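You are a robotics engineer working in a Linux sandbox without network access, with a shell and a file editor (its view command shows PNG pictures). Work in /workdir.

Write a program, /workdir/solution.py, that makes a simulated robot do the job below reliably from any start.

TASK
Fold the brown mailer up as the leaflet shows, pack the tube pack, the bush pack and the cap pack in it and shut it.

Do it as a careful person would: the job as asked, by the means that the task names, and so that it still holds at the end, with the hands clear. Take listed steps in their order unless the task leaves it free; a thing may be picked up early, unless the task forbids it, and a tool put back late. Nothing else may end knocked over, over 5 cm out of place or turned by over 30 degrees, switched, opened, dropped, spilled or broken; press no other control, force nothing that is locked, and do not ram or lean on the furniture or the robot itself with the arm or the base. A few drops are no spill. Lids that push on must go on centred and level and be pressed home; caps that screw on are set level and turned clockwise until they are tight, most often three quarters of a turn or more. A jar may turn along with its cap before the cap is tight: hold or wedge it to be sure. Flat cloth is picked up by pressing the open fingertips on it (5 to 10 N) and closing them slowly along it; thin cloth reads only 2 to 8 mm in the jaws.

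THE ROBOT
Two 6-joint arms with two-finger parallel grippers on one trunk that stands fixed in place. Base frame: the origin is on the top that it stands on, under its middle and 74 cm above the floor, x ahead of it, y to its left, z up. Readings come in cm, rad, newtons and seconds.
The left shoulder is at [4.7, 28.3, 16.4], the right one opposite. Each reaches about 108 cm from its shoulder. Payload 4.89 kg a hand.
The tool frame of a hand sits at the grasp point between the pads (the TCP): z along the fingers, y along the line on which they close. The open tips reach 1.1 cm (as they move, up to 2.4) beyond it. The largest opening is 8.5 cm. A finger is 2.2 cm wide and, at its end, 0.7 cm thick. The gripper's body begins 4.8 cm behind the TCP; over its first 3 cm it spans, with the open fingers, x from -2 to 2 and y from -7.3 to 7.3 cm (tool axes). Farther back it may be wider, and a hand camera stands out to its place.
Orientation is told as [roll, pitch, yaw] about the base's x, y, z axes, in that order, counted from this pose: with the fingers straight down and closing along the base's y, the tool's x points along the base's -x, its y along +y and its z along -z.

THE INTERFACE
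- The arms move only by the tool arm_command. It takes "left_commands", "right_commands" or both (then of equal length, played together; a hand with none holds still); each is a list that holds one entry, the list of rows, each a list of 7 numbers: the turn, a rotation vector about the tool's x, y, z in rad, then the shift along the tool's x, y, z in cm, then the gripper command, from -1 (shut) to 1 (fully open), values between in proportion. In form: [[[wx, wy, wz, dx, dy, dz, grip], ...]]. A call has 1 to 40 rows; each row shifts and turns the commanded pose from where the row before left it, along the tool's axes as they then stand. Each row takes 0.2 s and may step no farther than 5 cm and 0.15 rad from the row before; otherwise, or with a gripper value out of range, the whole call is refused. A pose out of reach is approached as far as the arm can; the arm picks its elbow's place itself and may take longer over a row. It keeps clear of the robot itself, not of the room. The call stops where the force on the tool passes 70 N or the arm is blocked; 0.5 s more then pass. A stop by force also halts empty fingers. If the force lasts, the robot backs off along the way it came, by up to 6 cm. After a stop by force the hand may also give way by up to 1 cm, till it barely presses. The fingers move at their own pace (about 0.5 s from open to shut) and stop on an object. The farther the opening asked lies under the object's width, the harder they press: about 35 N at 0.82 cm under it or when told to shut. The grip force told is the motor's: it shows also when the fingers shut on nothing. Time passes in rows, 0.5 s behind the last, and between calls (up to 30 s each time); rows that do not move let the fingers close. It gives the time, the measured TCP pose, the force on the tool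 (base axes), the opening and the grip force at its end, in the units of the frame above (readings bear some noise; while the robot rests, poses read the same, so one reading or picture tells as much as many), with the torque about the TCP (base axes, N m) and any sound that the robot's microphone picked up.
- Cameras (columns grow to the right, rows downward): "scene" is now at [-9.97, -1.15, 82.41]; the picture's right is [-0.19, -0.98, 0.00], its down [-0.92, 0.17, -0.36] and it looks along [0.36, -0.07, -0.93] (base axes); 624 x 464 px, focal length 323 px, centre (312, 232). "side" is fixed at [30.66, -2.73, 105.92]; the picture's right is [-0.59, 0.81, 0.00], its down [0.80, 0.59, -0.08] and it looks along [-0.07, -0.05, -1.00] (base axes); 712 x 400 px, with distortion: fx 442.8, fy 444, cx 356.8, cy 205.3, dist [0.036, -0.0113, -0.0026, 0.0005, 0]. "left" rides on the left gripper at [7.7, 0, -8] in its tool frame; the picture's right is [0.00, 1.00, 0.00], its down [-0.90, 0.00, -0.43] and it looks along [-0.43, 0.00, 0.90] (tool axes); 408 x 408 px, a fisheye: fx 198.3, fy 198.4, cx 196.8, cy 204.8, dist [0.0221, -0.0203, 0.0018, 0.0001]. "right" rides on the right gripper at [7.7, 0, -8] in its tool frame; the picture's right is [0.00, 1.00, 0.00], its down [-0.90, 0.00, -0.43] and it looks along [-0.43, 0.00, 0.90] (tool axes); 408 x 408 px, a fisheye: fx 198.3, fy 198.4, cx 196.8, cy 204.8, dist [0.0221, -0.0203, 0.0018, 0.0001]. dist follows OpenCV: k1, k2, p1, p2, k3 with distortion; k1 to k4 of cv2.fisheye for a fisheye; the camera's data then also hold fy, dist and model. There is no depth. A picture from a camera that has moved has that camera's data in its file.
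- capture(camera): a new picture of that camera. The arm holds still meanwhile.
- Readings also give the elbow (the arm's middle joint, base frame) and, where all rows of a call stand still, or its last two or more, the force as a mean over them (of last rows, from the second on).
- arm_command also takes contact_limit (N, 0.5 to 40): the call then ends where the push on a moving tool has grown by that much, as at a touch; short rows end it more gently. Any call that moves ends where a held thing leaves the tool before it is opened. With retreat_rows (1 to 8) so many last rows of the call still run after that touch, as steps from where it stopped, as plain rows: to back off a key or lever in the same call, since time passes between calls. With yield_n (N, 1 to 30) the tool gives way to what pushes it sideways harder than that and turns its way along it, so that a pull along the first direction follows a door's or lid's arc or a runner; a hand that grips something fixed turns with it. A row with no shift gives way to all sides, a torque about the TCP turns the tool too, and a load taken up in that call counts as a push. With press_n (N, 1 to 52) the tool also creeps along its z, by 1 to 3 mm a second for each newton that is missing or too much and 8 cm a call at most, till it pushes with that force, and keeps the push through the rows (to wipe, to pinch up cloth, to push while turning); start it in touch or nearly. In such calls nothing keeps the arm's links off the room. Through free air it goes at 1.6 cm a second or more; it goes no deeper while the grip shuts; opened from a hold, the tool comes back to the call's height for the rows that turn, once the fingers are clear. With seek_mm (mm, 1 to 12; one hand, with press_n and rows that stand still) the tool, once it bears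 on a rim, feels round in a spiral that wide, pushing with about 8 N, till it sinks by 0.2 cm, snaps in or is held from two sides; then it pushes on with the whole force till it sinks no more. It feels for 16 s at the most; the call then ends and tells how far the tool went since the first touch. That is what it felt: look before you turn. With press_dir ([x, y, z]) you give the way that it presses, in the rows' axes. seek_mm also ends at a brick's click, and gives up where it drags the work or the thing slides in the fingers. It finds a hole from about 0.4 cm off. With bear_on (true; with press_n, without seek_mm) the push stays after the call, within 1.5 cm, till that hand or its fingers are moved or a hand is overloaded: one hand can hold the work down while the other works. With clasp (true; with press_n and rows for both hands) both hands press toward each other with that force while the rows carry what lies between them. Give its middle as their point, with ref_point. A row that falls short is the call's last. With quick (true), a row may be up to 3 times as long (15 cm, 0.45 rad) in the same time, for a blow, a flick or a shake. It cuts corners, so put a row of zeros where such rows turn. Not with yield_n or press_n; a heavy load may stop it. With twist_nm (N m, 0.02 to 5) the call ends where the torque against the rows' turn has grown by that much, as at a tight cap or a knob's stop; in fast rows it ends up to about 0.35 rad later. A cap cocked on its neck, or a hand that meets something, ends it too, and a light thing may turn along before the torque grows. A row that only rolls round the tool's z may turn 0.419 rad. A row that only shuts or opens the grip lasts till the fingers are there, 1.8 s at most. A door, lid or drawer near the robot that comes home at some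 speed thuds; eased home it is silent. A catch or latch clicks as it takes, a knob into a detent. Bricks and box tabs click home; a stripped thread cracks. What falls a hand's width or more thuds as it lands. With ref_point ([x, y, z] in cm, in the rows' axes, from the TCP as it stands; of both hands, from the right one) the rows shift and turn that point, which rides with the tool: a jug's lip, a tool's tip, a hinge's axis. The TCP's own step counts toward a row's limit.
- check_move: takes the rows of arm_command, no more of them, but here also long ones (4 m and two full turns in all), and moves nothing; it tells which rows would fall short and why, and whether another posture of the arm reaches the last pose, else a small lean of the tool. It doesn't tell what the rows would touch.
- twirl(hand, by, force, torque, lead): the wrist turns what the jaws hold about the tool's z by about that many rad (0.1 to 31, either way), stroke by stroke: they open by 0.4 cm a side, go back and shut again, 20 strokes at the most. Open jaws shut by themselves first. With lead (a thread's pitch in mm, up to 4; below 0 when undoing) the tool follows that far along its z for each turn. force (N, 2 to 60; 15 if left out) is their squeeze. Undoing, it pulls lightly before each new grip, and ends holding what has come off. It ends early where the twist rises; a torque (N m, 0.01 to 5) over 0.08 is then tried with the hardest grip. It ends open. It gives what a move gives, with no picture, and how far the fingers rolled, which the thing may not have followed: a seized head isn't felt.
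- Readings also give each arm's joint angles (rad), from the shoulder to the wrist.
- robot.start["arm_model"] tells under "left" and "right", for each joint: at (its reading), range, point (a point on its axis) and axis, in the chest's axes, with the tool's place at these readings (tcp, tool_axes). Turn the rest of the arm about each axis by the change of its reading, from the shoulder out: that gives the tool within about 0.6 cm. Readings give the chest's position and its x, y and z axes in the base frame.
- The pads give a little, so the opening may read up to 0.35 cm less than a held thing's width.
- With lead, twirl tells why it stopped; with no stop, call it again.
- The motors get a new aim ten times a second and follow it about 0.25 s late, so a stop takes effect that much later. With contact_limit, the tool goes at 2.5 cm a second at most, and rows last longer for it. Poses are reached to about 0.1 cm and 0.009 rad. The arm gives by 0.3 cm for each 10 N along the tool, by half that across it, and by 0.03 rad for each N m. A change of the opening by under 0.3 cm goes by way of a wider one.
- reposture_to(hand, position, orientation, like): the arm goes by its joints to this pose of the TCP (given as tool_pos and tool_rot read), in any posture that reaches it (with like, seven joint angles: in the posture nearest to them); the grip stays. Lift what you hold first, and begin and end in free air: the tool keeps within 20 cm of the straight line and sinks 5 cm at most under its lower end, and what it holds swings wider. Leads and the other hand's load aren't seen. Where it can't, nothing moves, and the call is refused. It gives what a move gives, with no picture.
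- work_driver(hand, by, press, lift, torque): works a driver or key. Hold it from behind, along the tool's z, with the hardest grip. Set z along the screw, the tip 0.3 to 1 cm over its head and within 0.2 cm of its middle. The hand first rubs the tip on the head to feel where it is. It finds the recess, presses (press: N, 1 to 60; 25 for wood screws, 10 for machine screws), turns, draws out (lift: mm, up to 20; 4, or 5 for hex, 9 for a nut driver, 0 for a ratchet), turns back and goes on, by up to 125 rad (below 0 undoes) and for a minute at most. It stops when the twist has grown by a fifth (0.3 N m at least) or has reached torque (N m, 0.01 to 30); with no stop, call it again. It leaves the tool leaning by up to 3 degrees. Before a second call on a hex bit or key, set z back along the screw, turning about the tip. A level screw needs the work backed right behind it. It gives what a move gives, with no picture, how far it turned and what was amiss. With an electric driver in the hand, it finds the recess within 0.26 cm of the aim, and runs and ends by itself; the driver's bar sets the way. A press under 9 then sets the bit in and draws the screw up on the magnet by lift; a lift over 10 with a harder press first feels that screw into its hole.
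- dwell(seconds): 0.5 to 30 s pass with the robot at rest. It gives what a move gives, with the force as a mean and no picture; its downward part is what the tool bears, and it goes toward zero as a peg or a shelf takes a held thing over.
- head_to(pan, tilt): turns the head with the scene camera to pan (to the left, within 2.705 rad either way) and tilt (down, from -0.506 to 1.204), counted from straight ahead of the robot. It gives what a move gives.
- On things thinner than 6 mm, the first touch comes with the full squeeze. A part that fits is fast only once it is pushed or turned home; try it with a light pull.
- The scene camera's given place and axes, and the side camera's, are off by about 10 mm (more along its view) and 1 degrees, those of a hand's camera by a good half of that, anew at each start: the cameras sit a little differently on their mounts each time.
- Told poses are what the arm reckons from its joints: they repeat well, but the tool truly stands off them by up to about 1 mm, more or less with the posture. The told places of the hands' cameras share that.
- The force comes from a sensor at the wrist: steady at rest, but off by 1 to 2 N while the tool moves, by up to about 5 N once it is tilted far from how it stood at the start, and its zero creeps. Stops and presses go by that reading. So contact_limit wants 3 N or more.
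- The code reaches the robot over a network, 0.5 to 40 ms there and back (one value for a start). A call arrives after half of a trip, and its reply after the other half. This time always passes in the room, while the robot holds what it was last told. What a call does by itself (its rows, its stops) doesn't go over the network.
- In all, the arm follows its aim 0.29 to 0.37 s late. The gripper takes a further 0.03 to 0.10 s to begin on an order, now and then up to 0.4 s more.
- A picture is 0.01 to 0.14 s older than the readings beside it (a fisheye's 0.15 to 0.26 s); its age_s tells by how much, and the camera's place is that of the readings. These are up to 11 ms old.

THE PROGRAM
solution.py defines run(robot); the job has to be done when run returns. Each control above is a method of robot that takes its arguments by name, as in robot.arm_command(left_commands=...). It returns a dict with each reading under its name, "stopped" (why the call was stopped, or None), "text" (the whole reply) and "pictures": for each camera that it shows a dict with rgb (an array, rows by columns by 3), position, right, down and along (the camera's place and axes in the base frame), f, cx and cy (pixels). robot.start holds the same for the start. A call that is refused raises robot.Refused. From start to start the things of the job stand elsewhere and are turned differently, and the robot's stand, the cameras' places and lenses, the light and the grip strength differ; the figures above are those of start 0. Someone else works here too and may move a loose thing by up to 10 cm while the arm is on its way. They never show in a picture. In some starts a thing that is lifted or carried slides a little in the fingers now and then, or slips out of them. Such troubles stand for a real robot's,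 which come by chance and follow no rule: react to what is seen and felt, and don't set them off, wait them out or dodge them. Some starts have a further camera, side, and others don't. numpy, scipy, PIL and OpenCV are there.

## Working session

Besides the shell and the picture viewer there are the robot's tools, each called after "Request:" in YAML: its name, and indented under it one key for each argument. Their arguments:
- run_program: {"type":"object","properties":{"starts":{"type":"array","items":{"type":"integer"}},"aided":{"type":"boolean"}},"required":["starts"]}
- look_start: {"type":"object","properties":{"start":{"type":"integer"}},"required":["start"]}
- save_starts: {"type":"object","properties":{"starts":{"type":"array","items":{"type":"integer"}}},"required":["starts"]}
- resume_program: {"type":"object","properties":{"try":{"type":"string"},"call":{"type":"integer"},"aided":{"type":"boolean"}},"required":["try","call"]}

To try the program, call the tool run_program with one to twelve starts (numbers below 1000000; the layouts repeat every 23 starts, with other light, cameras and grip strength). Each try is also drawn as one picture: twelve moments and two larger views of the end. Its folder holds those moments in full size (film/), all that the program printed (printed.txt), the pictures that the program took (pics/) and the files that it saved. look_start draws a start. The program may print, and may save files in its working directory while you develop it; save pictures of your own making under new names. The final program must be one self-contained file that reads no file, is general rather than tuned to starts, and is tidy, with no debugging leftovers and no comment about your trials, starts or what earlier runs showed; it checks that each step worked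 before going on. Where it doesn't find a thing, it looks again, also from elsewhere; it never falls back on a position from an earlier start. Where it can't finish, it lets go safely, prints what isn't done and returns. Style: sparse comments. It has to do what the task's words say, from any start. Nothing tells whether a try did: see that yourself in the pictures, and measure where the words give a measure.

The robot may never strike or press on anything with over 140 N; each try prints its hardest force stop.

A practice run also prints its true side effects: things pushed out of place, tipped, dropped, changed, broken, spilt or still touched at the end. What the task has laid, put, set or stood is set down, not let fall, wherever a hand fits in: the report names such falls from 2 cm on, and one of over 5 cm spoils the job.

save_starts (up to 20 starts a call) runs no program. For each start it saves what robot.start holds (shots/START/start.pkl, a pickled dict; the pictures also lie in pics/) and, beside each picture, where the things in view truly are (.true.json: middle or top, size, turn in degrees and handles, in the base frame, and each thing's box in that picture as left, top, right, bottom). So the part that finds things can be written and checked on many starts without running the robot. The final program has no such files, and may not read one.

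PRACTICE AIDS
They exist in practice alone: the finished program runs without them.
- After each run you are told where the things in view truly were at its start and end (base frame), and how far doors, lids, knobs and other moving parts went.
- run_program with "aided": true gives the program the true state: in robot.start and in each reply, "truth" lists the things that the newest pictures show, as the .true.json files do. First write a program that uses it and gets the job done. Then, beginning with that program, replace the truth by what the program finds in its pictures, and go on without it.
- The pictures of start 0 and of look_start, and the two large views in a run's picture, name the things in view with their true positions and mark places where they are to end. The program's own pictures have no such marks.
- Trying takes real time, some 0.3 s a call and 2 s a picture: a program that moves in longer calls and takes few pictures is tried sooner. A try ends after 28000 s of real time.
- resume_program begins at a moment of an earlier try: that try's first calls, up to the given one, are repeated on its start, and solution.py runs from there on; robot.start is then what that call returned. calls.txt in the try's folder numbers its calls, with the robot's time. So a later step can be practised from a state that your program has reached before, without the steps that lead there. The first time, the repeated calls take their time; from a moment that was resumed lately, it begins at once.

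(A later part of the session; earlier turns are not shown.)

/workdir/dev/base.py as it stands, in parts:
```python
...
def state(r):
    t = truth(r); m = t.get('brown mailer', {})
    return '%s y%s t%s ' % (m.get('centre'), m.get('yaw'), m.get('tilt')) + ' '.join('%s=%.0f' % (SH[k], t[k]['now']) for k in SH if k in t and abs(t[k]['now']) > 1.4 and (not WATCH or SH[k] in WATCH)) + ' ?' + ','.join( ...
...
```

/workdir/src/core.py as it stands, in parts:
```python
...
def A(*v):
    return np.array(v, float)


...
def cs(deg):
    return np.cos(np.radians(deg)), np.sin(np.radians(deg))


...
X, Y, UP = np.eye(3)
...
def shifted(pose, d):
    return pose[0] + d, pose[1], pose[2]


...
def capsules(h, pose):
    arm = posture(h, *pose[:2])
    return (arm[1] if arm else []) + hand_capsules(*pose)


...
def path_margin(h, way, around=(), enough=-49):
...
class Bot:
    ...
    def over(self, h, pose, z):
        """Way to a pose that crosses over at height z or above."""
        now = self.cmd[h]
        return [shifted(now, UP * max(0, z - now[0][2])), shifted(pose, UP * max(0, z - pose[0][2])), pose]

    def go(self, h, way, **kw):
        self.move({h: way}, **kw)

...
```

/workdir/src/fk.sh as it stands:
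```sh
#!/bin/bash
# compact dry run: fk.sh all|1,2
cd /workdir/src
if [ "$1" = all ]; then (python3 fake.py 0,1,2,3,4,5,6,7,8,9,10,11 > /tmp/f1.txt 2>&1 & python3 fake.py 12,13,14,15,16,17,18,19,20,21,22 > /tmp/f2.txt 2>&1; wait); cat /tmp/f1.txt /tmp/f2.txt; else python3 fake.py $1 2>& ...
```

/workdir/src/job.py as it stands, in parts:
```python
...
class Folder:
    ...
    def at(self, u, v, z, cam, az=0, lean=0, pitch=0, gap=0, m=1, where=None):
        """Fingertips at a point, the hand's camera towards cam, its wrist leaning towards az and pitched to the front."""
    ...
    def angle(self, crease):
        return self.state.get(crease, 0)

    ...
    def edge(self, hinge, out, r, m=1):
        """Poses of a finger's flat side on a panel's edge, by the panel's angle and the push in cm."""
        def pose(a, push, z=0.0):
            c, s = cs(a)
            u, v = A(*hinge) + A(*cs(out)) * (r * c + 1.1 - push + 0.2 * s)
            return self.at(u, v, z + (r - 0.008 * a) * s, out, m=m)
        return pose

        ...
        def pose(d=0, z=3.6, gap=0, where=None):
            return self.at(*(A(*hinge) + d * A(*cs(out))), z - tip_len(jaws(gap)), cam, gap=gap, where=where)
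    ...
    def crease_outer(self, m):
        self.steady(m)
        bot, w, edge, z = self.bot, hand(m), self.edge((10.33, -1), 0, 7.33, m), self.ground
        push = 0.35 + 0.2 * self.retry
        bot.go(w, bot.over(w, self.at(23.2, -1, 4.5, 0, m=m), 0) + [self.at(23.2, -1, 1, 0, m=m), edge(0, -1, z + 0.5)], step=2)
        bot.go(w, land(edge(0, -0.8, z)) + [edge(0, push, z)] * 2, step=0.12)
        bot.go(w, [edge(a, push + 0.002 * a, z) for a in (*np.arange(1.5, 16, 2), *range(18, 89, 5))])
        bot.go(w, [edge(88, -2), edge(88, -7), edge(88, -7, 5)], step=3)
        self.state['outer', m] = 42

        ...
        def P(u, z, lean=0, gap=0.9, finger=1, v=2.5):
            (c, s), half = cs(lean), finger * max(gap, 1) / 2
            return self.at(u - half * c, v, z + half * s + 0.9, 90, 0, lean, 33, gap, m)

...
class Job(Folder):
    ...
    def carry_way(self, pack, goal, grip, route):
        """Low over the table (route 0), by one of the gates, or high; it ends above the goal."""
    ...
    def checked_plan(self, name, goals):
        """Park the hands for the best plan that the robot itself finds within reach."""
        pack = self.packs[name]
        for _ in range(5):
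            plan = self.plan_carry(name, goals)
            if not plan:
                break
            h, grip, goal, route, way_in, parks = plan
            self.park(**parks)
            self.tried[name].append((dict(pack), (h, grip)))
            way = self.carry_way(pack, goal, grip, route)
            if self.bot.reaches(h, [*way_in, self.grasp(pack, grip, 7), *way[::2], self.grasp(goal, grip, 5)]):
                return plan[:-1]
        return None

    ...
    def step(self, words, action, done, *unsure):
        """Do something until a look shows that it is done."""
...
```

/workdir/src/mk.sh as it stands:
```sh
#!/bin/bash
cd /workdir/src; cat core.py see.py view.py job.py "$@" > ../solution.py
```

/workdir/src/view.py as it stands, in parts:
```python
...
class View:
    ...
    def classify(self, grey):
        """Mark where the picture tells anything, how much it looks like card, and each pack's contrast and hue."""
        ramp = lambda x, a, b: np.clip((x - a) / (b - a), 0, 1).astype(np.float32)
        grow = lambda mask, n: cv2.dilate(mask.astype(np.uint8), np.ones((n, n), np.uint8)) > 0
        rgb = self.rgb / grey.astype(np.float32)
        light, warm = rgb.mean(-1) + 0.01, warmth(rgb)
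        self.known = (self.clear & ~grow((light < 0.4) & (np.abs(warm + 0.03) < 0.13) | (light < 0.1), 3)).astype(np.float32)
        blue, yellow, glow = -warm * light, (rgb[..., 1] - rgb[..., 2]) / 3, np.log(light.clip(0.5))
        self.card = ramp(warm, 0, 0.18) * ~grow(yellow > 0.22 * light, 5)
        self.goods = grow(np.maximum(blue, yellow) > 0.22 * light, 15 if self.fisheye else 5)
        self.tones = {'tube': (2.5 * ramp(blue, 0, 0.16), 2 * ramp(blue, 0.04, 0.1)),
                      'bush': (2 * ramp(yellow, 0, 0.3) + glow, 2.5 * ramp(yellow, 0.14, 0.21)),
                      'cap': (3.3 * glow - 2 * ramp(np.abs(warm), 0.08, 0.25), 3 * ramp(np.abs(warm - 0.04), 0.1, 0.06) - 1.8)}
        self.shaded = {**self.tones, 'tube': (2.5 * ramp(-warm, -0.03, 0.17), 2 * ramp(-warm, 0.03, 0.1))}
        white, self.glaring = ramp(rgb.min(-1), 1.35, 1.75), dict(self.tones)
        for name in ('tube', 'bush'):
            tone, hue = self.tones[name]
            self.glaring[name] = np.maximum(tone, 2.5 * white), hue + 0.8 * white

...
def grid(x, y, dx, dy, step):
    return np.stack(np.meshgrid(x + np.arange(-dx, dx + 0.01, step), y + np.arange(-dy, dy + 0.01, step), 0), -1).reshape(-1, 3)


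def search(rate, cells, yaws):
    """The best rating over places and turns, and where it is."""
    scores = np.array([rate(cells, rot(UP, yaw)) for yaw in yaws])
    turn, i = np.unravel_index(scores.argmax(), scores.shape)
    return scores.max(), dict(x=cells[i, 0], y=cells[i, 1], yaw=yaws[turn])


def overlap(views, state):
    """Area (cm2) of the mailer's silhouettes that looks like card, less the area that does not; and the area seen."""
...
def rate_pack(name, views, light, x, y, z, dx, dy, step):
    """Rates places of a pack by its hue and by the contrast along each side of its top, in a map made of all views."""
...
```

Request:
resume_program:
  try: "065_start701"
  call: 201
  aided: true

```text
start 701: the program ran to its end; ended at 432 s after 38 calls; force stops 0; side effects: none; picture: runs/067_start701/film.png
truly, at the start (base frame, cm): brown mailer middle [22.5, 7.4, 0.2], turned 106.0 degrees; tube pack middle [19.4, -41.3, 0.9], turned -107.0 degrees; brown mailer inside top [22.1, 7.3, 0.3], turned 106.0 degrees; bush pack middle [29.8, 40.9, 0.9], turned 144.0 degrees; cap pack middle [29.5, 30.4, 0.9], turned 43.0 degrees; brown mailer left front ear middle [34.7, -2.1, 0.2], turned to -0.0 degrees (shut 90.0, open 0.0); brown mailer left inner wall middle [28.3, -12.4, 0.2], turned to 0.0 degrees (shut 90.0, open 0.0); brown mailer left wall top middle [27.3, -9.1, 0.2], turned to 0.0 degrees (shut 90.0, open 0.0); brown mailer left outer wall middle [26.3, -5.6, 0.2], turned to -0.0 degrees (shut 90.0, open 0.0); brown mailer front wall middle [31.3, 10.0, 0.2], turned to 0.0 degrees (shut 90.0, open 0.0)
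truly, at the end (base frame, cm): brown mailer middle [31.5, -2.2, 0.2], turned 85.0 degrees; tube pack middle [19.4, -41.3, 0.9], turned -107.0 degrees; brown mailer inside top [31.1, -2.1, 0.3], turned 85.0 degrees; bush pack middle [29.8, 40.9, 0.9], turned 144.0 degrees; cap pack middle [31.8, -34.5, 0.9], turned -90.0 degrees; brown mailer left lid wing middle [23.8, -13.2, 12.4], turned to 0.2 degrees (shut 90.0, open 0.0); brown mailer right lid wing middle [25.9, 10.0, 12.4], turned to 0.0 degrees (shut 90.0, open 0.0); brown mailer left inner wall middle [29.6, -22.8, 0.3], turned to 0.2 degrees (shut 90.0, open 0.0); brown mailer left front ear middle [34.1, -12.8, 3.5], turned to 82.5 degrees (shut 90.0, open 0.0); brown mailer right wall top middle [32.4, 7.8, 6.7], turned to 90.2 degrees (shut 90.0, open 0.0); brown mailer left wall top middle [29.9, -19.3, 0.2], turned to 0.2 degrees (shut 90.0, open 0.0); brown mailer tuck flap middle [24.4, -1.6, 21.0], turned to 1.4 degrees (shut 90.0, open 0.0); brown mailer left back ear middle [26.9, -12.6, 3.4], turned to 73.0 degrees (shut 90.0, open 0.0); brown mailer left outer wall middle [30.3, -15.7, 0.2], turned to 0.6 degrees (shut 90.0, open 0.0); brown mailer right front ear middle [35.9, 7.5, 3.5], turned to 89.5 degrees (shut 90.0, open 0.0); brown mailer right outer wall middle [32.4, 8.1, 3.4], turned to 89.5 degrees (shut 90.0, open 0.0)
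truly, parts that move: brown mailer left front ear turns from 90 (shut) to 0 (open) degrees: -0 at the start, -0 to 86.7 on the way, 82.5 at the end; brown mailer left inner wall turns from 90 (shut) to 0 (open) degrees: 0 at the start, 0 to 0.4 on the way, 0.2 at the end; brown mailer left wall top turns from 90 (shut) to 0 (open) degrees: 0 at the start, -0.4 to 0.2 on the way, 0.2 at the end; brown mailer left outer wall turns from 90 (shut) to 0 (open) degrees: -0 at the start, -0 to 0.6 on the way, 0.6 at the end; brown mailer front wall turns from 90 (shut) to 0 (open) degrees: 0 at the start, 0 to 86.1 on the way, 84.9 at the end; brown mailer left back ear turns from 90 (shut) to 0 (open) degrees: 73.5 at the start, 73 to 73.5 on the way, 73 at the end; brown mailer right inner wall turns from 90 (shut) to 0 (open) degrees: 73.9 at the start, 73 to 125.8 on the way, 89.1 at the end; brown mailer right outer wall turns from 90 (shut) to 0 (open) degrees: 42.6 at the start, 30.1 to 90.4 on the way, 89.5 at the end
```

```bash
cd /workdir; cat runs/067_start701/log.txt | head -40; F='^#[0-9]+ [a-z_]+\+[0-9]+( [lr]( op[0-9.]+)?)+ *$'; echo; grep -v -E "$F" runs/065_start696/log.txt | sed -n '/pack the tube pack try 0/,/fold the tuck/p' | cut -c1-130
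```

```text
== roll a side wall over the ears try 0 #201 t=367
#205 look 0 q0.92 err 0.24,-0.05,0.1  ?BA=77 @31.6,-1.8,85 FE+=86 O+=42 T+=-3 I+=74 FE-=82 BE-=73 
#206 hold_lid+17 r FR=85 BA=75 BE+=71   
#210 look 1 q0.91 err 0.03,0.05,-0.0   
#211 hold_lid+20 r op0.27 @32.5,-2.2,85 BA=82 LI=5 TU=7 BE+=74   
#215 look 2 q0.89 err 0.08,0.03,-0.4   
#216 roll+18 l BE+=87 O+=78   
#217 roll+19 l @32.2,-2.3,85 BE+=79 O+=42   
#221 look 3 q0.87 err -0.03,0.11,-0.1   
#222 roll+22 l   
#223 roll+23 l @31.9,-2.3,85 BA=85 FE+=89 BE+=89 O+=89 T+=2 I+=126   
#224 roll+28 l F-1,-0,6 op0.95 T+=58 I+=122   
#225 seat+2 l e-0.0,-0.1,0.8 F-4,4,25 op0.95 T+=81 I+=100  heard: click, click 
#226 seat+4 l e0.1,-0.1,1.3 F-8,3,40 op0.95 T+=92 I+=89   
#227 seat+5 l e-0.2,0.2,-0.3 F1,6,-4 op0.95 @31.7,-2.0,85 LI=8 TU=4   
#228 seat+2 l e0.0,-0.1,0.7 F-5,2,21 LI=5   
#229 seat+4 l e0.1,-0.2,1.3 F-8,4,44   
#230 seat+5 l   
#231 roll+34 l   
#232 hold_wall+1 l op0.95   
#233 leave+2 r LI=1   
#237 look 4 q0.94 err 0.15,0.23,-0.8   
   STUCK end of test
FAILED roll a side wall over the ears
#238 withdraw+5 l   
#239 park+6 l r   
real 119

== pack the tube pack try 0 #196 t=355
   plan tube 15,-29,170 left c180 t-30 a0 goal[31.8, -36.0, 270.0] r0 [0, 1] gate[20.0, -30.0] 1.1s
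#200 carry+7 l F-2,0,-2   
#204 look 23 q0.67 err -0.20,-0.22,0.4   
   find tube 23 15.0,-29.1,170 err -0.30,0.35,-0.5 z0.9
#205 carry+20 l e-0.1,0.1,-0.2 F-2,0,-2   
#206 carry+21 l e-0.1,0.0,-0.3 F-2,0,-2   
#207 carry+25 l F-2,-0,-2 op3.40   
#208 carry+28 l F-2,-0,-4 op3.40   
#212 lower+4 l F2,1,2 op3.40   
#218 look 24 q0.85 err -0.20,-0.12,0.3   
   find tube 24 31.6,-35.5,90 err -0.20,0.00,0.0 z0.9
#223 look 25 q0.93 err -0.11,-0.00,0.1   
== pack the tube pack try 1 #223 t=398
   plan tube 32,-36,270 right c0 t15 a0 goal[29.7, -0.3, 270.1] r0 [0, 0] gate[32.0, -33.0] 1.6s
#230 look 26 q0.91 err -0.04,-0.03,0.1   
   find tube 26 31.7,-35.4,90 err -0.15,0.05,0.0 z0.9
#233 carry+25 r F-2,1,2 op3.40   
   STOP stopped in row 15 (right hand): the force on the tool changed by as much as was asked; the
#245 look 27 q0.92 err 0.02,-0.07,0.3   
   find tube 27 29.8,-0.4,90 err 0.02,0.03,0.0 z1.2
== push the tube pack to the back try 0 #245 t=429
#248 push_back+10 r @29.0,-0.3,91   
#254 look 28 q0.92 err 0.01,-0.07,-0.5   
   find tube 28 25.5,-0.4,90 err -0.09,0.03,0.0 z1.2
== pack the bush pack try 0 #254 t=444
   plan bush 27,37,-3 left c180 t15 a0 goal[30.1, 3.9, 90.5] r0 [0, 0] gate[30.0, 37.0] 0.3s
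#261 look 29 q0.85 err -0.09,-0.13,-0.4   
   find bush 29 27.4,36.5,-3 err -0.05,0.00,1.0 z0.9
   STOP stopped in row 15 (left hand): the force on the tool changed by as much as was asked; the 
#270 release+2 l @29.1,-0.1,88   
#276 look 30 q0.91 err 0.03,-0.07,0.3   
   find tube 30 24.9,-0.0,88 err -0.17,0.08,0.5 z1.2
   find bush 30 30.0,4.5,90 err -0.12,0.18,1.0 z1.2
== pack the cap pack try 0 #276 t=482
   plan cap 17,36,57 right c270 t-30 a0 goal[25.0, 24.0, 90.0] r0 [0, 1] gate[33.0, 24.0] 2.0s
#279 carry+7 r e-0.2,-0.1,-0.1   
#283 look 31 q0.81 err 0.03,0.14,0.3   
   find cap 31 17.0,36.3,58 err -0.05,0.05,0.5 z0.9
   STOP stopped in row 6 (right hand): the force on the tool changed by as much as was asked; the 
#296 look 32 q0.88 err 0.05,-0.09,0.5   
   find cap 32 25.2,23.9,90 err 0.10,-0.10,0.0 z0.9
#301 look 33 q0.87 err -0.01,0.03,0.3   
== pack the cap pack try 1 #301 t=521
   plan cap 25,24,90 right c0 t0 a0 goal[30.1, -4.4, 88.3] r0 [0, 1] gate[33.0, 24.0] 0.1s
#308 look 34 q0.87 err -0.03,-0.07,0.4   
   find cap 34 25.3,23.9,90 err 0.15,-0.05,0.0 z0.9
   STOP stopped in row 15 (right hand): the force on the tool changed by as much as was asked; the
#317 release+2 r T-=88   
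#323 look 35 q0.85 err 0.10,-0.07,-0.1   
   find tube 35 25.2,-0.1,87 err -0.00,-0.02,-1.0 z1.2
   find bush 35 30.2,4.2,88 err -0.05,0.13,0.5 z1.2
   find cap 35 30.2,-4.3,88 err 0.05,-0.02,0.5 z1.2
== fold the tuck flap try 0 #323 t=556
```

```bash
cd /workdir/src; ./mk.sh; wc ../solution.py; awk 'length>125{print FILENAME": "FNR": "length}' core.py see.py view.py job.py; python3 -m pyflakes ../solution.py 2>&1 | head; python3 - <<'E'
import re,ast
s=open('/workdir/solution.py').read(); t=ast.parse(s)
names=[n.name for n in ast.walk(t) if isinstance(n,(ast.FunctionDef,ast.ClassDef))]+[x.id for n in t.body if isinstance(n,ast.Assign) for tt in n.targets for x in ast.walk(tt) if isinstance(x,ast.Name)]
print([n for n in set(names) if len(re.findall(r'\b%s\b'%n,s))<2])
attrs=set(re.findall(r'self\.(\w+)',s)); print([a for a in attrs if len(re.findall(r'\.%s\b'%a,s))<2 and a not in names])
E
ls ../pics ../shots | head -60
```

```text
 1590 10327 76873 ../solution.py
core.py: 139: 128
view.py: 75: 127
view.py: 144: 128
view.py: 182: 136
view.py: 223: 126
job.py: 32: 132
job.py: 245: 129
job.py: 396: 128
job.py: 408: 126
job.py: 451: 131
job.py: 452: 129
job.py: 577: 127
job.py: 689: 127
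job.py: 974: 127
python3.13: No module named pyflakes
['Y']
['shaded']
../pics:
m.png
m1.png
m2.png
m3.png

../shots:
0
1
10
11
12
13
14
15
16
17
18
19
2
20
21
22
23
24
3
32
4
46
5
55
6
7
8
9
```

```bash
cd /workdir/src; grep -n '\bY\b' *.py | head; awk 'length>125{print FILENAME":"FNR": "$0}' core.py see.py view.py job.py; awk 'length>120' ../solution.py | wc -l
```

```text
core.py:39:X, Y, UP = np.eye(3)
core.py:139:     """Room left (cm) to the joint limits, the robot itself, the table, a leaflet at either side of it, and further capsules."""
view.py:75:                       'cap': (3.3 * glow - 2 * ramp(np.abs(warm), 0.08, 0.25), 3 * ramp(np.abs(warm - 0.04), 0.1, 0.06) - 1.8)}
view.py:144:     return np.stack(np.meshgrid(x + np.arange(-dx, dx + 0.01, step), y + np.arange(-dy, dy + 0.01, step), 0), -1).reshape(-1, 3)
view.py:182:             now[key] = max(np.arange(0, 111, 7.5), key=lambda a: overlap(views, {**now, key: a})[0] - 0.08 * abs(a - state.get(key, 0)))
view.py:223:     match, pack = search(rate_pack(name, views, light, x, y, z, dx, dy, 0.7), grid(x, y, dx, dy, 0.7), np.arange(0, 180, 7.5))
job.py:32:     kinds += [(cam, along, width) for cam in (0, 180) for along in (-4, 4)] if length > 7.5 else [(90, 0, length), (270, 0, length)]
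job.py:245:         return [(17 + 8.7 * cs(a)[1], aside - 8.7 * cs(a)[0], a) for a, aside in np.linspace((yaw, 4 * m), (yaw + sweep, 0), 18)]
job.py:396:         bot.go(w, bot.over(w, self.at(23.2, -1, 4.5, 0, m=m), 0) + [self.at(23.2, -1, 1, 0, m=m), edge(0, -1, z + 0.5)], step=2)
job.py:408:             way = [pose(6.2, 20.5, 0, 4), pose(8.3, 20.5, 4), pose(8.3, 20.5, 4), pose(8.3, 27, 4), self.at(-22, -1, 26, 180)]
job.py:451:         bot.go(w, [lead(12.5, 9.3, 33, 7.5), lead(11.3, 8.3, 35, 7.5)] + [lead(10.5, 7.5, 35, gap) for gap in (7.5, 6.3, 5.1, 4.1)]
job.py:452:                + [P(12.1, 5.1, 35, 4.1), P(10.6, 5.1, 30, 4.6), P(10.55, 4.9, 15, 4.2), P(10.55, 4.5, 0, 3.7)], step=1, turn=0.1)
job.py:577:         way = (max(lid, 46), 72), (max(lid, 48), 90), (53, 105), (56, 110), (61, 110), (66, 108), (71, 104, 3.1), (76, 98, 2.3)
job.py:689:                     least = min(room, entry, end, path_margin(h, self.carry_way(pack, goal, grip, route), near, needed(extra)))
job.py:974:         self.step('fold the wings in and shut the lid', self.shut, lambda: self.home and self.angle('lid') > 80, 'lid', *wings)
43
```

```bash
cd /workdir/src; python3 - <<'E'
def rep(f,*pairs):
    s=open(f).read()
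    for a,b in pairs:
        assert s.count(a)==1,(f,a)
        s=s.replace(a,b)
    open(f,'w').write(s)
rep('core.py',("X, Y, UP = np.eye(3)","X, UP = A(1, 0, 0), A(0, 0, 1)"),
 ('"""Room left (cm) to the joint limits, the robot itself, the table, a leaflet at either side of it, and further capsules."""','"""Room left (cm) to the joint limits, the robot, the table, a leaflet before or behind, and further capsules."""'))
rep('view.py',("""        self.tones = {'tube': (2.5 * ramp(blue, 0, 0.16)""","""        plain = ramp(np.abs(warm - 0.04), 0.1, 0.06)
        self.tones = {'tube': (2.5 * ramp(blue, 0, 0.16)"""),
 ("3 * ramp(np.abs(warm - 0.04), 0.1, 0.06) - 1.8)}","3 * plain - 1.8)}"),
 ("    return np.stack(np.meshgrid(x + np.arange(-dx, dx + 0.01, step), y + np.arange(-dy, dy + 0.01, step), 0), -1).reshape(-1, 3)",
  "    xs, ys = (middle + np.arange(-half, half + 0.01, step) for middle, half in ((x, dx), (y, dy)))\n    return np.stack(np.meshgrid(xs, ys, 0), -1).reshape(-1, 3)"),
 ("            now[key] = max(np.arange(0, 111, 7.5), key=lambda a: overlap(views, {**now, key: a})[0] - 0.08 * abs(a - state.get(key, 0)))",
  "            now[key] = max(np.arange(0, 111, 7.5),\n                           key=lambda a: overlap(views, {**now, key: a})[0] - 0.08 * abs(a - state.get(key, 0)))"),
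 ("    match, pack = search(rate_pack(name, views, light, x, y, z, dx, dy, 0.7), grid(x, y, dx, dy, 0.7), np.arange(0, 180, 7.5))",
  "    rate = rate_pack(name, views, light, x, y, z, dx, dy, 0.7)\n    match, pack = search(rate, grid(x, y, dx, dy, 0.7), np.arange(0, 180, 7.5))"))
rep('job.py',("    kinds += [(cam, along, width) for cam in (0, 180) for along in (-4, 4)] if length > 7.5 else [(90, 0, length), (270, 0, length)]",
  "    if length > 7.5:\n        kinds += [(cam, along, width) for cam in (0, 180) for along in (-4, 4)]\n    else:\n        kinds += [(90, 0, length), (270, 0, length)]"),
 ("        return [(17 + 8.7 * cs(a)[1], aside - 8.7 * cs(a)[0], a) for a, aside in np.linspace((yaw, 4 * m), (yaw + sweep, 0), 18)]",
  "        turns = np.linspace((yaw, 4 * m), (yaw + sweep, 0), 18)\n        return [(17 + 8.7 * cs(a)[1], aside - 8.7 * cs(a)[0], a) for a, aside in turns]"),
 ("        push = 0.35 + 0.2 * self.retry\n        bot.go(w, bot.over(w, self.at(23.2, -1, 4.5, 0, m=m), 0) + [self.at(23.2, -1, 1, 0, m=m), edge(0, -1, z + 0.5)], step=2)",
  "        push, beside = 0.35 + 0.2 * self.retry, self.at(23.2, -1, 1, 0, m=m)\n        bot.go(w, bot.over(w, shifted(beside, 3.5 * UP), 0) + [beside, edge(0, -1, z + 0.5)], step=2)"),
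 ("            way = [pose(6.2, 20.5, 0, 4), pose(8.3, 20.5, 4), pose(8.3, 20.5, 4), pose(8.3, 27, 4), self.at(-22, -1, 26, 180)]\n            self.bot.go('right', way, step=3)",
  "            way = [pose(6.2, 20.5, 0, 4), pose(8.3, 20.5, 4), pose(8.3, 20.5, 4), pose(8.3, 27, 4)]\n            self.bot.go('right', way + [self.at(-22, -1, 26, 180)], step=3)"),
 ("""        bot.go(w, [lead(12.5, 9.3, 33, 7.5), lead(11.3, 8.3, 35, 7.5)] + [lead(10.5, 7.5, 35, gap) for gap in (7.5, 6.3, 5.1, 4.1)]
               + [P(12.1, 5.1, 35, 4.1), P(10.6, 5.1, 30, 4.6), P(10.55, 4.9, 15, 4.2), P(10.55, 4.5, 0, 3.7)], step=1, turn=0.1)""",
  """        way = [lead(12.5, 9.3, 33, 7.5), lead(11.3, 8.3, 35, 7.5)] + [lead(10.5, 7.5, 35, g) for g in (7.5, 6.3, 5.1, 4.1)]
        way += [P(12.1, 5.1, 35, 4.1), P(10.6, 5.1, 30, 4.6), P(10.55, 4.9, 15, 4.2), P(10.55, 4.5, 0, 3.7)]
        bot.go(w, way, step=1, turn=0.1)"""),
 ("        way = (max(lid, 46), 72), (max(lid, 48), 90), (53, 105), (56, 110), (61, 110), (66, 108), (71, 104, 3.1), (76, 98, 2.3)",
  "        way = [(max(lid, 46), 72), (max(lid, 48), 90), (53, 105), (56, 110), (61, 110), (66, 108)]\n        way += [(71, 104, 3.1), (76, 98, 2.3)]"),
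 ("                    least = min(room, entry, end, path_margin(h, self.carry_way(pack, goal, grip, route), near, needed(extra)))",
  "                    way = self.carry_way(pack, goal, grip, route)\n                    least = min(room, entry, end, path_margin(h, way, near, needed(extra)))"),
 ("        self.step('fold the wings in and shut the lid', self.shut, lambda: self.home and self.angle('lid') > 80, 'lid', *wings)",
  "        is_shut = lambda: self.home and self.angle('lid') > 80\n        self.step('fold the wings in and shut the lid', self.shut, is_shut, 'lid', *wings)"))
E
./mk.sh dev.py x1.py; ./fk.sh all | tail
```

```text
 | 0: t=541 | 1: lift+7 right -0.3; t=500 | 2: t=539 | 3: t=519 | 4: t=517 | 5: t=563 | 6: t=533 | 7: t=533 | 8: t=569 | 9: t=619 | 10: lower+4 right -2.0; release+2 right -2.0; release+3 right -0.4; t=554 | 11: t=551 | 12: t=514 | 13: t=506 | 14: plan tube 20,-38,-66 None 0.8s; t=510 | 15: t=512 | 16: t=538 | 17: t=505 | 18: t=593 | 19: t=516 | 20: t=600 | 21: t=519 | 22: t=531 | 
```

Request:
run_program:
  starts: [1000,1001,1002,1003,1004,1005,1006,1007,1008,1009,1010,1011]
  aided: true

```text
start 1000: the program ran to its end; ended at 773 s after 433 calls; force stops 0; side effects: none; picture: runs/068_start1000/film.png
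truly, at the start (base frame, cm): brown mailer middle [22.5, 7.4, 0.2], turned 106.0 degrees; tube pack middle [19.4, -41.3, 0.9], turned -107.0 degrees; brown mailer inside top [22.1, 7.3, 0.3], turned 106.0 degrees; bush pack middle [29.8, 40.9, 0.9], turned 144.0 degrees; cap pack middle [29.5, 30.4, 0.9], turned 43.0 degrees; brown mailer left front ear middle [34.7, -2.1, 0.2], turned to -0.0 degrees (shut 90.0, open 0.0); brown mailer front wall middle [31.3, 10.0, 0.2], turned to 0.0 degrees (shut 90.0, open 0.0); brown mailer left wall top middle [27.3, -9.1, 0.2], turned to 0.0 degrees (shut 90.0, open 0.0); brown mailer left outer wall middle [26.3, -5.6, 0.2], turned to -0.0 degrees (shut 90.0, open 0.0); brown mailer left inner wall middle [28.3, -12.4, 0.2], turned to 0.0 degrees (shut 90.0, open 0.0); brown mailer right front ear middle [27.6, 22.1, 0.2], turned to -0.0 degrees (shut 90.0, open 0.0)
truly, at the end (base frame, cm): brown mailer middle [18.1, -0.1, 0.2], turned 90.0 degrees; tube pack middle [14.4, 0.2, 1.2], turned 90.0 degrees; brown mailer inside top [17.7, -0.1, 0.3], turned 90.0 degrees; bush pack middle [19.2, 4.5, 1.2], turned -88.0 degrees; cap pack middle [19.5, -4.1, 1.2], turned 90.0 degrees; brown mailer left wall top middle [18.0, -10.1, 6.7], turned to 88.6 degrees (shut 90.0, open 0.0); brown mailer right wall top middle [18.1, 9.9, 6.7], turned to 83.6 degrees (shut 90.0, open 0.0); brown mailer left front ear middle [21.6, -10.1, 3.5], turned to 89.5 degrees (shut 90.0, open 0.0); brown mailer right front ear middle [21.7, 9.9, 3.5], turned to 89.5 degrees (shut 90.0, open 0.0); brown mailer left outer wall middle [18.0, -10.5, 3.4], turned to 89.6 degrees (shut 90.0, open 0.0); brown mailer left lid wing middle [18.0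, -9.4, 4.2], turned to 89.0 degrees (shut 90.0, open 0.0); brown mailer right outer wall middle [18.1, 10.2, 3.4], turned to 89.6 degrees (shut 90.0, open 0.0); brown mailer right lid wing middle [18.1, 9.1, 4.2], turned to 88.9 degrees (shut 90.0, open 0.0); brown mailer left inner wall middle [18.0, -9.8, 3.5], turned to 90.8 degrees (shut 90.0, open 0.0); brown mailer right inner wall middle [18.1, 9.5, 3.5], turned to 95.8 degrees (shut 90.0, open 0.0); brown mailer left back ear middle [14.8, -10.1, 3.2], turned to 89.5 degrees (shut 90.0, open 0.0)
truly, parts that move: brown mailer left front ear turns from 90 (shut) to 0 (open) degrees: -0 at the start, -22.3 to 151.6 on the way, 89.5 at the end; brown mailer front wall turns from 90 (shut) to 0 (open) degrees: 0 at the start, -17.9 to 146.1 on the way, 84.2 at the end; brown mailer left wall top turns from 90 (shut) to 0 (open) degrees: 0 at the start, -0.4 to 90.7 on the way, 88.6 at the end; brown mailer left outer wall turns from 90 (shut) to 0 (open) degrees: -0 at the start, -1.9 to 90.5 on the way, 89.6 at the end; brown mailer left inner wall turns from 90 (shut) to 0 (open) degrees: 0 at the start, 0 to 143.2 on the way, 90.8 at the end; brown mailer right front ear turns from 90 (shut) to 0 (open) degrees: -0 at the start, -22.3 to 147.9 on the way, 89.5 at the end; brown mailer right outer wall turns from 90 (shut) to 0 (open) degrees: -0 at the start, -0.1 to 90.4 on the way, 89.6 at the end; brown mailer right wall top turns from 90 (shut) to 0 (open) degrees: 0 at the start, -0.1 to 89.8 on the way, 83.6 at the end

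start 1001: the program ran to its end; ended at 677 s after 386 calls; force stops 0; side effects: none; picture: runs/068_start1001/film.png
truly, at the start (base frame, cm): brown mailer middle [20.1, 1.7, 0.2], turned 72.0 degrees; tube pack middle [33.9, -45.3, 0.9], turned 163.0 degrees; brown mailer inside top [19.7, 1.8, 0.3], turned 72.0 degrees; bush pack middle [24.3, 42.7, 0.9], turned 61.0 degrees; cap pack middle [34.8, 29.3, 0.9], turned -31.0 degrees; brown mailer right inner wall middle [26.6, 21.4, 0.2], turned to 0.0 degrees (shut 90.0, open 0.0); brown mailer right front ear middle [32.6, 10.8, 0.2], turned to -0.0 degrees (shut 90.0, open 0.0); brown mailer right wall top middle [25.5, 18.0, 0.2], turned to 0.0 degrees (shut 90.0, open 0.0); brown mailer front wall middle [28.8, -1.2, 0.2], turned to 0.0 degrees (shut 90.0, open 0.0); brown mailer right outer wall middle [24.4, 14.6, 0.2], turned to -0.0 degrees (shut 90.0, open 0.0)
truly, at the end (base frame, cm): brown mailer middle [18.4, -0.1, 0.2], turned 89.0 degrees; tube pack middle [14.3, -0.1, 1.2], turned -91.0 degrees; brown mailer inside top [18.0, -0.1, 0.3], turned 89.0 degrees; bush pack middle [19.6, -4.3, 1.2], turned 89.0 degrees; cap pack middle [19.3, 4.4, 1.2], turned 91.0 degrees; brown mailer left wall top middle [18.2, -10.1, 6.7], turned to 88.8 degrees (shut 90.0, open 0.0); brown mailer right wall top middle [18.5, 9.9, 6.7], turned to 85.8 degrees (shut 90.0, open 0.0); brown mailer left front ear middle [21.8, -10.2, 3.5], turned to 89.5 degrees (shut 90.0, open 0.0); brown mailer right front ear middle [22.1, 9.9, 3.5], turned to 89.5 degrees (shut 90.0, open 0.0); brown mailer left outer wall middle [18.2, -10.5, 3.4], turned to 89.6 degrees (shut 90.0, open 0.0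); brown mailer right outer wall middle [18.5, 10.2, 3.4], turned to 89.6 degrees (shut 90.0, open 0.0); brown mailer left lid wing middle [18.1, -9.3, 4.1], turned to 89.0 degrees (shut 90.0, open 0.0); brown mailer right lid wing middle [18.3, 9.2, 4.1], turned to 88.7 degrees (shut 90.0, open 0.0); brown mailer left inner wall middle [18.2, -9.7, 3.5], turned to 90.6 degrees (shut 90.0, open 0.0); brown mailer right inner wall middle [18.5, 9.6, 3.5], turned to 93.9 degrees (shut 90.0, open 0.0); brown mailer right back ear middle [15.2, 10.0, 3.3], turned to 89.5 degrees (shut 90.0, open 0.0)
truly, parts that move: brown mailer right inner wall turns from 90 (shut) to 0 (open) degrees: 0 at the start, 0 to 143 on the way, 93.9 at the end; brown mailer right front ear turns from 90 (shut) to 0 (open) degrees: -0 at the start, -23.3 to 150 on the way, 89.5 at the end; brown mailer right wall top turns from 90 (shut) to 0 (open) degrees: 0 at the start, -0.3 to 92.3 on the way, 85.8 at the end; brown mailer front wall turns from 90 (shut) to 0 (open) degrees: 0 at the start, -15.8 to 146.5 on the way, 84.2 at the end; brown mailer right outer wall turns from 90 (shut) to 0 (open) degrees: -0 at the start, -0 to 90.4 on the way, 89.6 at the end; brown mailer left front ear turns from 90 (shut) to 0 (open) degrees: -0 at the start, -23.3 to 149.6 on the way, 89.5 at the end; brown mailer right back ear turns from 90 (shut) to 0 (open) degrees: 0 at the start, 0 to 128.9 on the way, 89.5 at the end; brown mailer left outer wall turns from 90 (shut) to 0 (open) degrees: -0 at the start, -1.5 to 90.4 on the way, 89.6 at the end

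start 1002: the program ran to its end; ended at 625 s after 364 calls; force stops 0; side effects: none; picture: runs/068_start1002/film.png
truly, at the start (base frame, cm): brown mailer middle [18.1, 5.8, 0.2], turned 67.0 degrees; tube pack middle [29.0, -27.2, 0.9], turned 142.0 degrees; brown mailer inside top [17.7, 5.9, 0.3], turned 67.0 degrees; bush pack middle [23.3, 35.8, 0.9], turned -3.0 degrees; cap pack middle [33.0, 43.0, 0.9], turned -87.0 degrees; brown mailer right front ear middle [31.3, 13.9, 0.2], turned to -0.0 degrees (shut 90.0, open 0.0); brown mailer front wall middle [26.5, 2.2, 0.2], turned to 0.0 degrees (shut 90.0, open 0.0); brown mailer left front ear middle [21.5, -9.3, 0.2], turned to -0.0 degrees (shut 90.0, open 0.0); brown mailer right outer wall middle [23.4, 18.3, 0.2], turned to -0.0 degrees (shut 90.0, open 0.0); brown mailer right wall top middle [24.8, 21.6, 0.2], turned to 0.0 degrees (shut 90.0, open 0.0); brown mailer right inner wall middle [26.2, 24.9, 0.2], turned to 0.0 degrees (shut 90.0, open 0.0)
truly, at the end (base frame, cm): brown mailer middle [17.3, -0.2, 0.2], turned 89.0 degrees; tube pack middle [13.3, 0.0, 1.2], turned 89.0 degrees; brown mailer inside top [16.9, -0.2, 0.3], turned 89.0 degrees; bush pack middle [18.6, 4.3, 1.2], turned 91.0 degrees; cap pack middle [18.8, -4.7, 1.2], turned -92.0 degrees; brown mailer left wall top middle [17.2, -10.2, 6.7], turned to 87.8 degrees (shut 90.0, open 0.0); brown mailer right wall top middle [17.4, 9.8, 6.7], turned to 82.9 degrees (shut 90.0, open 0.0); brown mailer left front ear middle [20.9, -10.3, 3.5], turned to 89.6 degrees (shut 90.0, open 0.0); brown mailer right front ear middle [21.0, 9.8, 3.5], turned to 89.5 degrees (shut 90.0, open 0.0);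 brown mailer left outer wall middle [17.2, -10.6, 3.4], turned to 89.6 degrees (shut 90.0, open 0.0); brown mailer left lid wing middle [17.3, -9.5, 4.2], turned to 89.0 degrees (shut 90.0, open 0.0); brown mailer right outer wall middle [17.4, 10.1, 3.4], turned to 89.6 degrees (shut 90.0, open 0.0); brown mailer right lid wing middle [17.4, 9.0, 4.2], turned to 89.0 degrees (shut 90.0, open 0.0); brown mailer left inner wall middle [17.3, -9.9, 3.5], turned to 91.6 degrees (shut 90.0, open 0.0); brown mailer right inner wall middle [17.4, 9.4, 3.5], turned to 96.5 degrees (shut 90.0, open 0.0); brown mailer left back ear middle [14.0, -10.2, 3.2], turned to 89.5 degrees (shut 90.0, open 0.0)
truly, parts that move: brown mailer right front ear turns from 90 (shut) to 0 (open) degrees: -0 at the start, -24.6 to 146.8 on the way, 89.5 at the end; brown mailer front wall turns from 90 (shut) to 0 (open) degrees: 0 at the start, -17.3 to 147 on the way, 84 at the end; brown mailer left front ear turns from 90 (shut) to 0 (open) degrees: -0 at the start, -24.6 to 146.9 on the way, 89.6 at the end; brown mailer right outer wall turns from 90 (shut) to 0 (open) degrees: -0 at the start, -2 to 90.9 on the way, 89.6 at the end; brown mailer right wall top turns from 90 (shut) to 0 (open) degrees: 0 at the start, -0.1 to 89.8 on the way, 82.9 at the end; brown mailer right inner wall turns from 90 (shut) to 0 (open) degrees: 0 at the start, 0 to 143.3 on the way, 96.5 at the end; brown mailer right back ear turns from 90 (shut) to 0 (open) degrees: 0 at the start, -0.2 to 127.2 on the way, 89.5 at the end; brown mailer left wall top turns from 90 (shut) to 0 (open) degrees: 0 at the start, -0.3 to 90.8 on the way, 87.8 at the end

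start 1003: the program ran to its end; ended at 694 s after 425 calls; force stops 0; side effects: none; picture: runs/068_start1003/film.png
truly, at the start (base frame, cm): brown mailer middle [28.3, -0.1, 0.2], turned 112.0 degrees; tube pack middle [20.3, -38.3, 0.9], turned -66.0 degrees; brown mailer inside top [28.0, -0.3, 0.3], turned 112.0 degrees; bush pack middle [33.7, 33.8, 0.9], turned -144.0 degrees; cap pack middle [9.0, 24.4, 0.9], turned -53.0 degrees; brown mailer left front ear middle [41.4, -8.5, 0.2], turned to -0.0 degrees (shut 90.0, open 0.0); brown mailer left inner wall middle [36.0, -19.4, 0.2], turned to 0.0 degrees (shut 90.0, open 0.0); brown mailer left wall top middle [34.7, -16.1, 0.2], turned to 0.0 degrees (shut 90.0, open 0.0); brown mailer left outer wall middle [33.3, -12.8, 0.2], turned to -0.0 degrees (shut 90.0, open 0.0); brown mailer front wall middle [36.8, 3.2, 0.2], turned to 0.0 degrees (shut 90.0, open 0.0)
truly, at the end (base frame, cm): brown mailer middle [17.8, -0.1, 0.2], turned 91.0 degrees; tube pack middle [13.8, -0.1, 1.2], turned -89.0 degrees; brown mailer inside top [17.4, -0.1, 0.3], turned 91.0 degrees; bush pack middle [18.8, 4.7, 1.2], turned -88.0 degrees; cap pack middle [19.0, -4.1, 1.2], turned -89.0 degrees; brown mailer left wall top middle [18.0, -10.1, 6.7], turned to 88.6 degrees (shut 90.0, open 0.0); brown mailer right wall top middle [17.6, 9.9, 6.7], turned to 84.8 degrees (shut 90.0, open 0.0); brown mailer left front ear middle [21.6, -10.0, 3.5], turned to 89.5 degrees (shut 90.0, open 0.0); brown mailer right front ear middle [21.2, 10.0, 3.5], turned to 89.5 degrees (shut 90.0, open 0.0); brown mailer left outer wall middle [18.0, -10.4, 3.4], turned to 89.6 degrees (shut 90.0,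 open 0.0); brown mailer left lid wing middle [18.0, -9.3, 4.2], turned to 88.8 degrees (shut 90.0, open 0.0); brown mailer left inner wall middle [18.0, -9.7, 3.5], turned to 91.0 degrees (shut 90.0, open 0.0); brown mailer right outer wall middle [17.6, 10.3, 3.4], turned to 89.6 degrees (shut 90.0, open 0.0); brown mailer right lid wing middle [17.6, 9.2, 4.2], turned to 89.0 degrees (shut 90.0, open 0.0); brown mailer right inner wall middle [17.6, 9.6, 3.5], turned to 94.6 degrees (shut 90.0, open 0.0); brown mailer left back ear middle [14.8, -10.2, 3.2], turned to 89.5 degrees (shut 90.0, open 0.0)
truly, parts that move: brown mailer left front ear turns from 90 (shut) to 0 (open) degrees: -0 at the start, -24.3 to 151.8 on the way, 89.5 at the end; brown mailer left inner wall turns from 90 (shut) to 0 (open) degrees: 0 at the start, 0 to 146 on the way, 91 at the end; brown mailer left wall top turns from 90 (shut) to 0 (open) degrees: 0 at the start, -0.3 to 91 on the way, 88.6 at the end; brown mailer left outer wall turns from 90 (shut) to 0 (open) degrees: -0 at the start, -0 to 91.5 on the way, 89.6 at the end; brown mailer front wall turns from 90 (shut) to 0 (open) degrees: 0 at the start, -18.4 to 146.9 on the way, 84.2 at the end; brown mailer right front ear turns from 90 (shut) to 0 (open) degrees: -0 at the start, -24.3 to 147.5 on the way, 89.5 at the end; brown mailer left back ear turns from 90 (shut) to 0 (open) degrees: 0 at the start, 0 to 133.5 on the way, 89.5 at the end; brown mailer right outer wall turns from 90 (shut) to 0 (open) degrees: -0 at the start, -2 to 90.5 on the way, 89.6 at the end

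start 1004: the program ran to its end; ended at 661 s after 404 calls; force stops 0; side effects: none; picture: runs/068_start1004/film.png
truly, at the start (base frame, cm): brown mailer middle [28.3, -13.7, 0.2], turned 80.0 degrees; tube pack middle [26.8, -53.5, 0.9], turned -148.0 degrees; brown mailer inside top [27.9, -13.6, 0.3], turned 80.0 degrees; bush pack middle [14.6, 21.4, 0.9], turned -62.0 degrees; cap pack middle [30.8, 17.7, 0.9], turned 155.0 degrees; brown mailer left front ear middle [35.1, -27.6, 0.2], turned to -0.0 degrees (shut 90.0, open 0.0); brown mailer left inner wall middle [24.8, -34.1, 0.2], turned to 0.0 degrees (shut 90.0, open 0.0); brown mailer right front ear middle [39.3, -2.7, 0.2], turned to -0.0 degrees (shut 90.0, open 0.0); brown mailer left wall top middle [25.4, -30.6, 0.2], turned to 0.0 degrees (shut 90.0, open 0.0); brown mailer left outer wall middle [26.0, -27.1, 0.2], turned to -0.0 degrees (shut 90.0, open 0.0); brown mailer right inner wall middle [31.7, 6.7, 0.2], turned to 0.0 degrees (shut 90.0, open 0.0); brown mailer right wall top middle [31.1, 3.3, 0.2], turned to 0.0 degrees (shut 90.0, open 0.0); brown mailer right outer wall middle [30.5, -0.3, 0.2], turned to -0.0 degrees (shut 90.0, open 0.0); brown mailer front wall middle [37.3, -15.2, 0.2], turned to 0.0 degrees (shut 90.0, open 0.0)
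truly, at the end (base frame, cm): brown mailer middle [18.4, -0.1, 0.2], turned 91.0 degrees; tube pack middle [14.4, -0.4, 1.2], turned 91.0 degrees; brown mailer inside top [18.0, -0.1, 0.3], turned 91.0 degrees; bush pack middle [19.2, 4.3, 1.2], turned -87.0 degrees; cap pack middle [19.5, -4.7, 1.2], turned 90.0 degrees; brown mailer left wall top middle [18.6, -10.1, 6.7], turned to 88.8 degrees (shut 90.0, open 0.0); brown mailer right wall top middle [18.3, 9.9, 6.7], turned to 85.4 degrees (shut 90.0, open 0.0); brown mailer left front ear middle [22.1, -10.0, 3.5], turned to 89.5 degrees (shut 90.0, open 0.0); brown mailer right front ear middle [21.9, 10.0, 3.5], turned to 89.5 degrees (shut 90.0, open 0.0); brown mailer left outer wall middle [18.6, -10.4, 3.4], turned to 89.5 degrees (shut 90.0, open 0.0); brown mailer left inner wall middle [18.6, -9.7, 3.5], turned to 90.5 degrees (shut 90.0, open 0.0); brown mailer left lid wing middle [18.0, -9.3, 4.1], turned to 89.0 degrees (shut 90.0, open 0.0); brown mailer right outer wall middle [18.3, 10.3, 3.4], turned to 89.6 degrees (shut 90.0, open 0.0); brown mailer right inner wall middle [18.3, 9.6, 3.5], turned to 94.0 degrees (shut 90.0, open 0.0); brown mailer right lid wing middle [17.8, 9.2, 4.1], turned to 89.0 degrees (shut 90.0, open 0.0); brown mailer left back ear middle [15.1, -10.1, 3.4], turned to 89.5 degrees (shut 90.0, open 0.0)
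truly, parts that move: brown mailer left front ear turns from 90 (shut) to 0 (open) degrees: -0 at the start, -22.6 to 151.3 on the way, 89.5 at the end; brown mailer left inner wall turns from 90 (shut) to 0 (open) degrees: 0 at the start, 0 to 142.7 on the way, 90.5 at the end; brown mailer right front ear turns from 90 (shut) to 0 (open) degrees: -0 at the start, -22.6 to 151.4 on the way, 89.5 at the end; brown mailer left wall top turns from 90 (shut) to 0 (open) degrees: 0 at the start, -0.3 to 91.3 on the way, 88.8 at the end; brown mailer left outer wall turns from 90 (shut) to 0 (open) degrees: -0 at the start, -0 to 90.5 on the way, 89.5 at the end; brown mailer right inner wall turns from 90 (shut) to 0 (open) degrees: 0 at the start, 0 to 143.1 on the way, 94 at the end; brown mailer right wall top turns from 90 (shut) to 0 (open) degrees: 0 at the start, -0.2 to 92.3 on the way, 85.4 at the end; brown mailer right outer wall turns from 90 (shut) to 0 (open) degrees: -0 at the start, -1.9 to 90.5 on the way, 89.6 at the end

start 1005: the program ran to its end; ended at 711 s after 398 calls; force stops 0; side effects: none; picture: runs/068_start1005/film.png
truly, at the start (base frame, cm): brown mailer middle [21.5, -15.2, 0.2], turned 123.0 degrees; tube pack middle [27.4, -60.0, 0.9], turned -138.0 degrees; brown mailer inside top [21.1, -15.4, 0.3], turned 123.0 degrees; bush pack middle [23.0, 16.7, 0.9], turned 20.0 degrees; cap pack middle [9.1, 16.1, 0.9], turned 86.0 degrees; brown mailer left front ear middle [35.9, -21.0, 0.2], turned to -0.0 degrees (shut 90.0, open 0.0); brown mailer front wall middle [29.2, -10.3, 0.2], turned to 0.0 degrees (shut 90.0, open 0.0); brown mailer left inner wall middle [32.6, -32.7, 0.2], turned to 0.0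 degrees (shut 90.0, open 0.0)
truly, at the end (base frame, cm): brown mailer middle [17.6, -0.2, 0.2], turned 89.0 degrees; tube pack middle [13.5, 0.0, 1.2], turned 89.0 degrees; brown mailer inside top [17.2, -0.2, 0.3], turned 89.0 degrees; bush pack middle [18.4, 4.6, 1.2], turned -88.0 degrees; cap pack middle [18.7, -4.8, 1.2], turned 89.0 degrees; brown mailer left wall top middle [17.5, -10.2, 6.7], turned to 87.7 degrees (shut 90.0, open 0.0); brown mailer right wall top middle [17.7, 9.9, 6.7], turned to 84.9 degrees (shut 90.0, open 0.0); brown mailer left front ear middle [21.1, -10.2, 3.5], turned to 89.5 degrees (shut 90.0, open 0.0); brown mailer right front ear middle [21.3, 9.8, 3.5], turned to 89.5 degrees (shut 90.0, open 0.0); brown mailer left outer wall middle [17.4, -10.5, 3.4], turned to 89.6 degrees (shut 90.0, open 0.0); brown mailer left lid wing middle [17.4, -9.4, 4.2], turned to 89.0 degrees (shut 90.0, open 0.0); brown mailer right outer wall middle [17.7, 10.2, 3.4], turned to 89.6 degrees (shut 90.0, open 0.0); brown mailer right lid wing middle [17.6, 9.1, 4.2], turned to 89.0 degrees (shut 90.0, open 0.0); brown mailer left inner wall middle [17.5, -9.8, 3.5], turned to 91.7 degrees (shut 90.0, open 0.0); brown mailer right inner wall middle [17.7, 9.5, 3.5], turned to 94.5 degrees (shut 90.0, open 0.0); brown mailer left back ear middle [14.2, -10.1, 3.3], turned to 89.5 degrees (shut 90.0, open 0.0)
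truly, parts that move: brown mailer left front ear turns from 90 (shut) to 0 (open) degrees: -0 at the start, -19.9 to 149.1 on the way, 89.5 at the end; brown mailer front wall turns from 90 (shut) to 0 (open) degrees: 0 at the start, -18.8 to 145.2 on the way, 84.1 at the end; brown mailer left inner wall turns from 90 (shut) to 0 (open) degrees: 0 at the start, 0 to 143.4 on the way, 91.7 at the end; brown mailer left outer wall turns from 90 (shut) to 0 (open) degrees: -0 at the start, -0.1 to 90.4 on the way, 89.6 at the end; brown mailer left wall top turns from 90 (shut) to 0 (open) degrees: 0 at the start, -0.3 to 91.3 on the way, 87.7 at the end; brown mailer back wall turns from 90 (shut) to 0 (open) degrees: -0 at the start, -0.1 to 137.2 on the way, 90.3 at the end; brown mailer left back ear turns from 90 (shut) to 0 (open) degrees: 0 at the start, 0 to 129.4 on the way, 89.5 at the end; brown mailer right front ear turns from 90 (shut) to 0 (open) degrees: -0 at the start, -19.9 to 143.2 on the way, 89.5 at the end

start 1006: the program ran to its end; ended at 668 s after 385 calls; force stops 0; side effects: none; picture: runs/068_start1006/film.png
truly, at the start (base frame, cm): brown mailer middle [25.8, -3.8, 0.2], turned 67.0 degrees; tube pack middle [29.8, -36.4, 0.9], turned 143.0 degrees; brown mailer inside top [25.4, -3.6, 0.3], turned 67.0 degrees; bush pack middle [35.4, 41.0, 0.9], turned 173.0 degrees; cap pack middle [17.9, 31.2, 0.9], turned -173.0 degrees; brown mailer front wall middle [34.2, -7.3, 0.2], turned to 0.0 degrees (shut 90.0, open 0.0); brown mailer right front ear middle [39.0, 4.4, 0.2], turned to -0.0 degrees (shut 90.0, open 0.0); brown mailer left front ear middle [29.2, -18.9, 0.2], turned to -0.0 degrees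 (shut 90.0, open 0.0); brown mailer right inner wall middle [33.8, 15.4, 0.2], turned to 0.0 degrees (shut 90.0, open 0.0); brown mailer right wall top middle [32.4, 12.1, 0.2], turned to 0.0 degrees (shut 90.0, open 0.0); brown mailer right outer wall middle [31.0, 8.8, 0.2], turned to -0.0 degrees (shut 90.0, open 0.0); brown mailer left outer wall middle [20.5, -16.3, 0.2], turned to -0.0 degrees (shut 90.0, open 0.0); brown mailer left wall top middle [19.2, -19.6, 0.2], turned to 0.0 degrees (shut 90.0, open 0.0); brown mailer left inner wall middle [17.8, -22.9, 0.2], turned to 0.0 degrees (shut 90.0, open 0.0)
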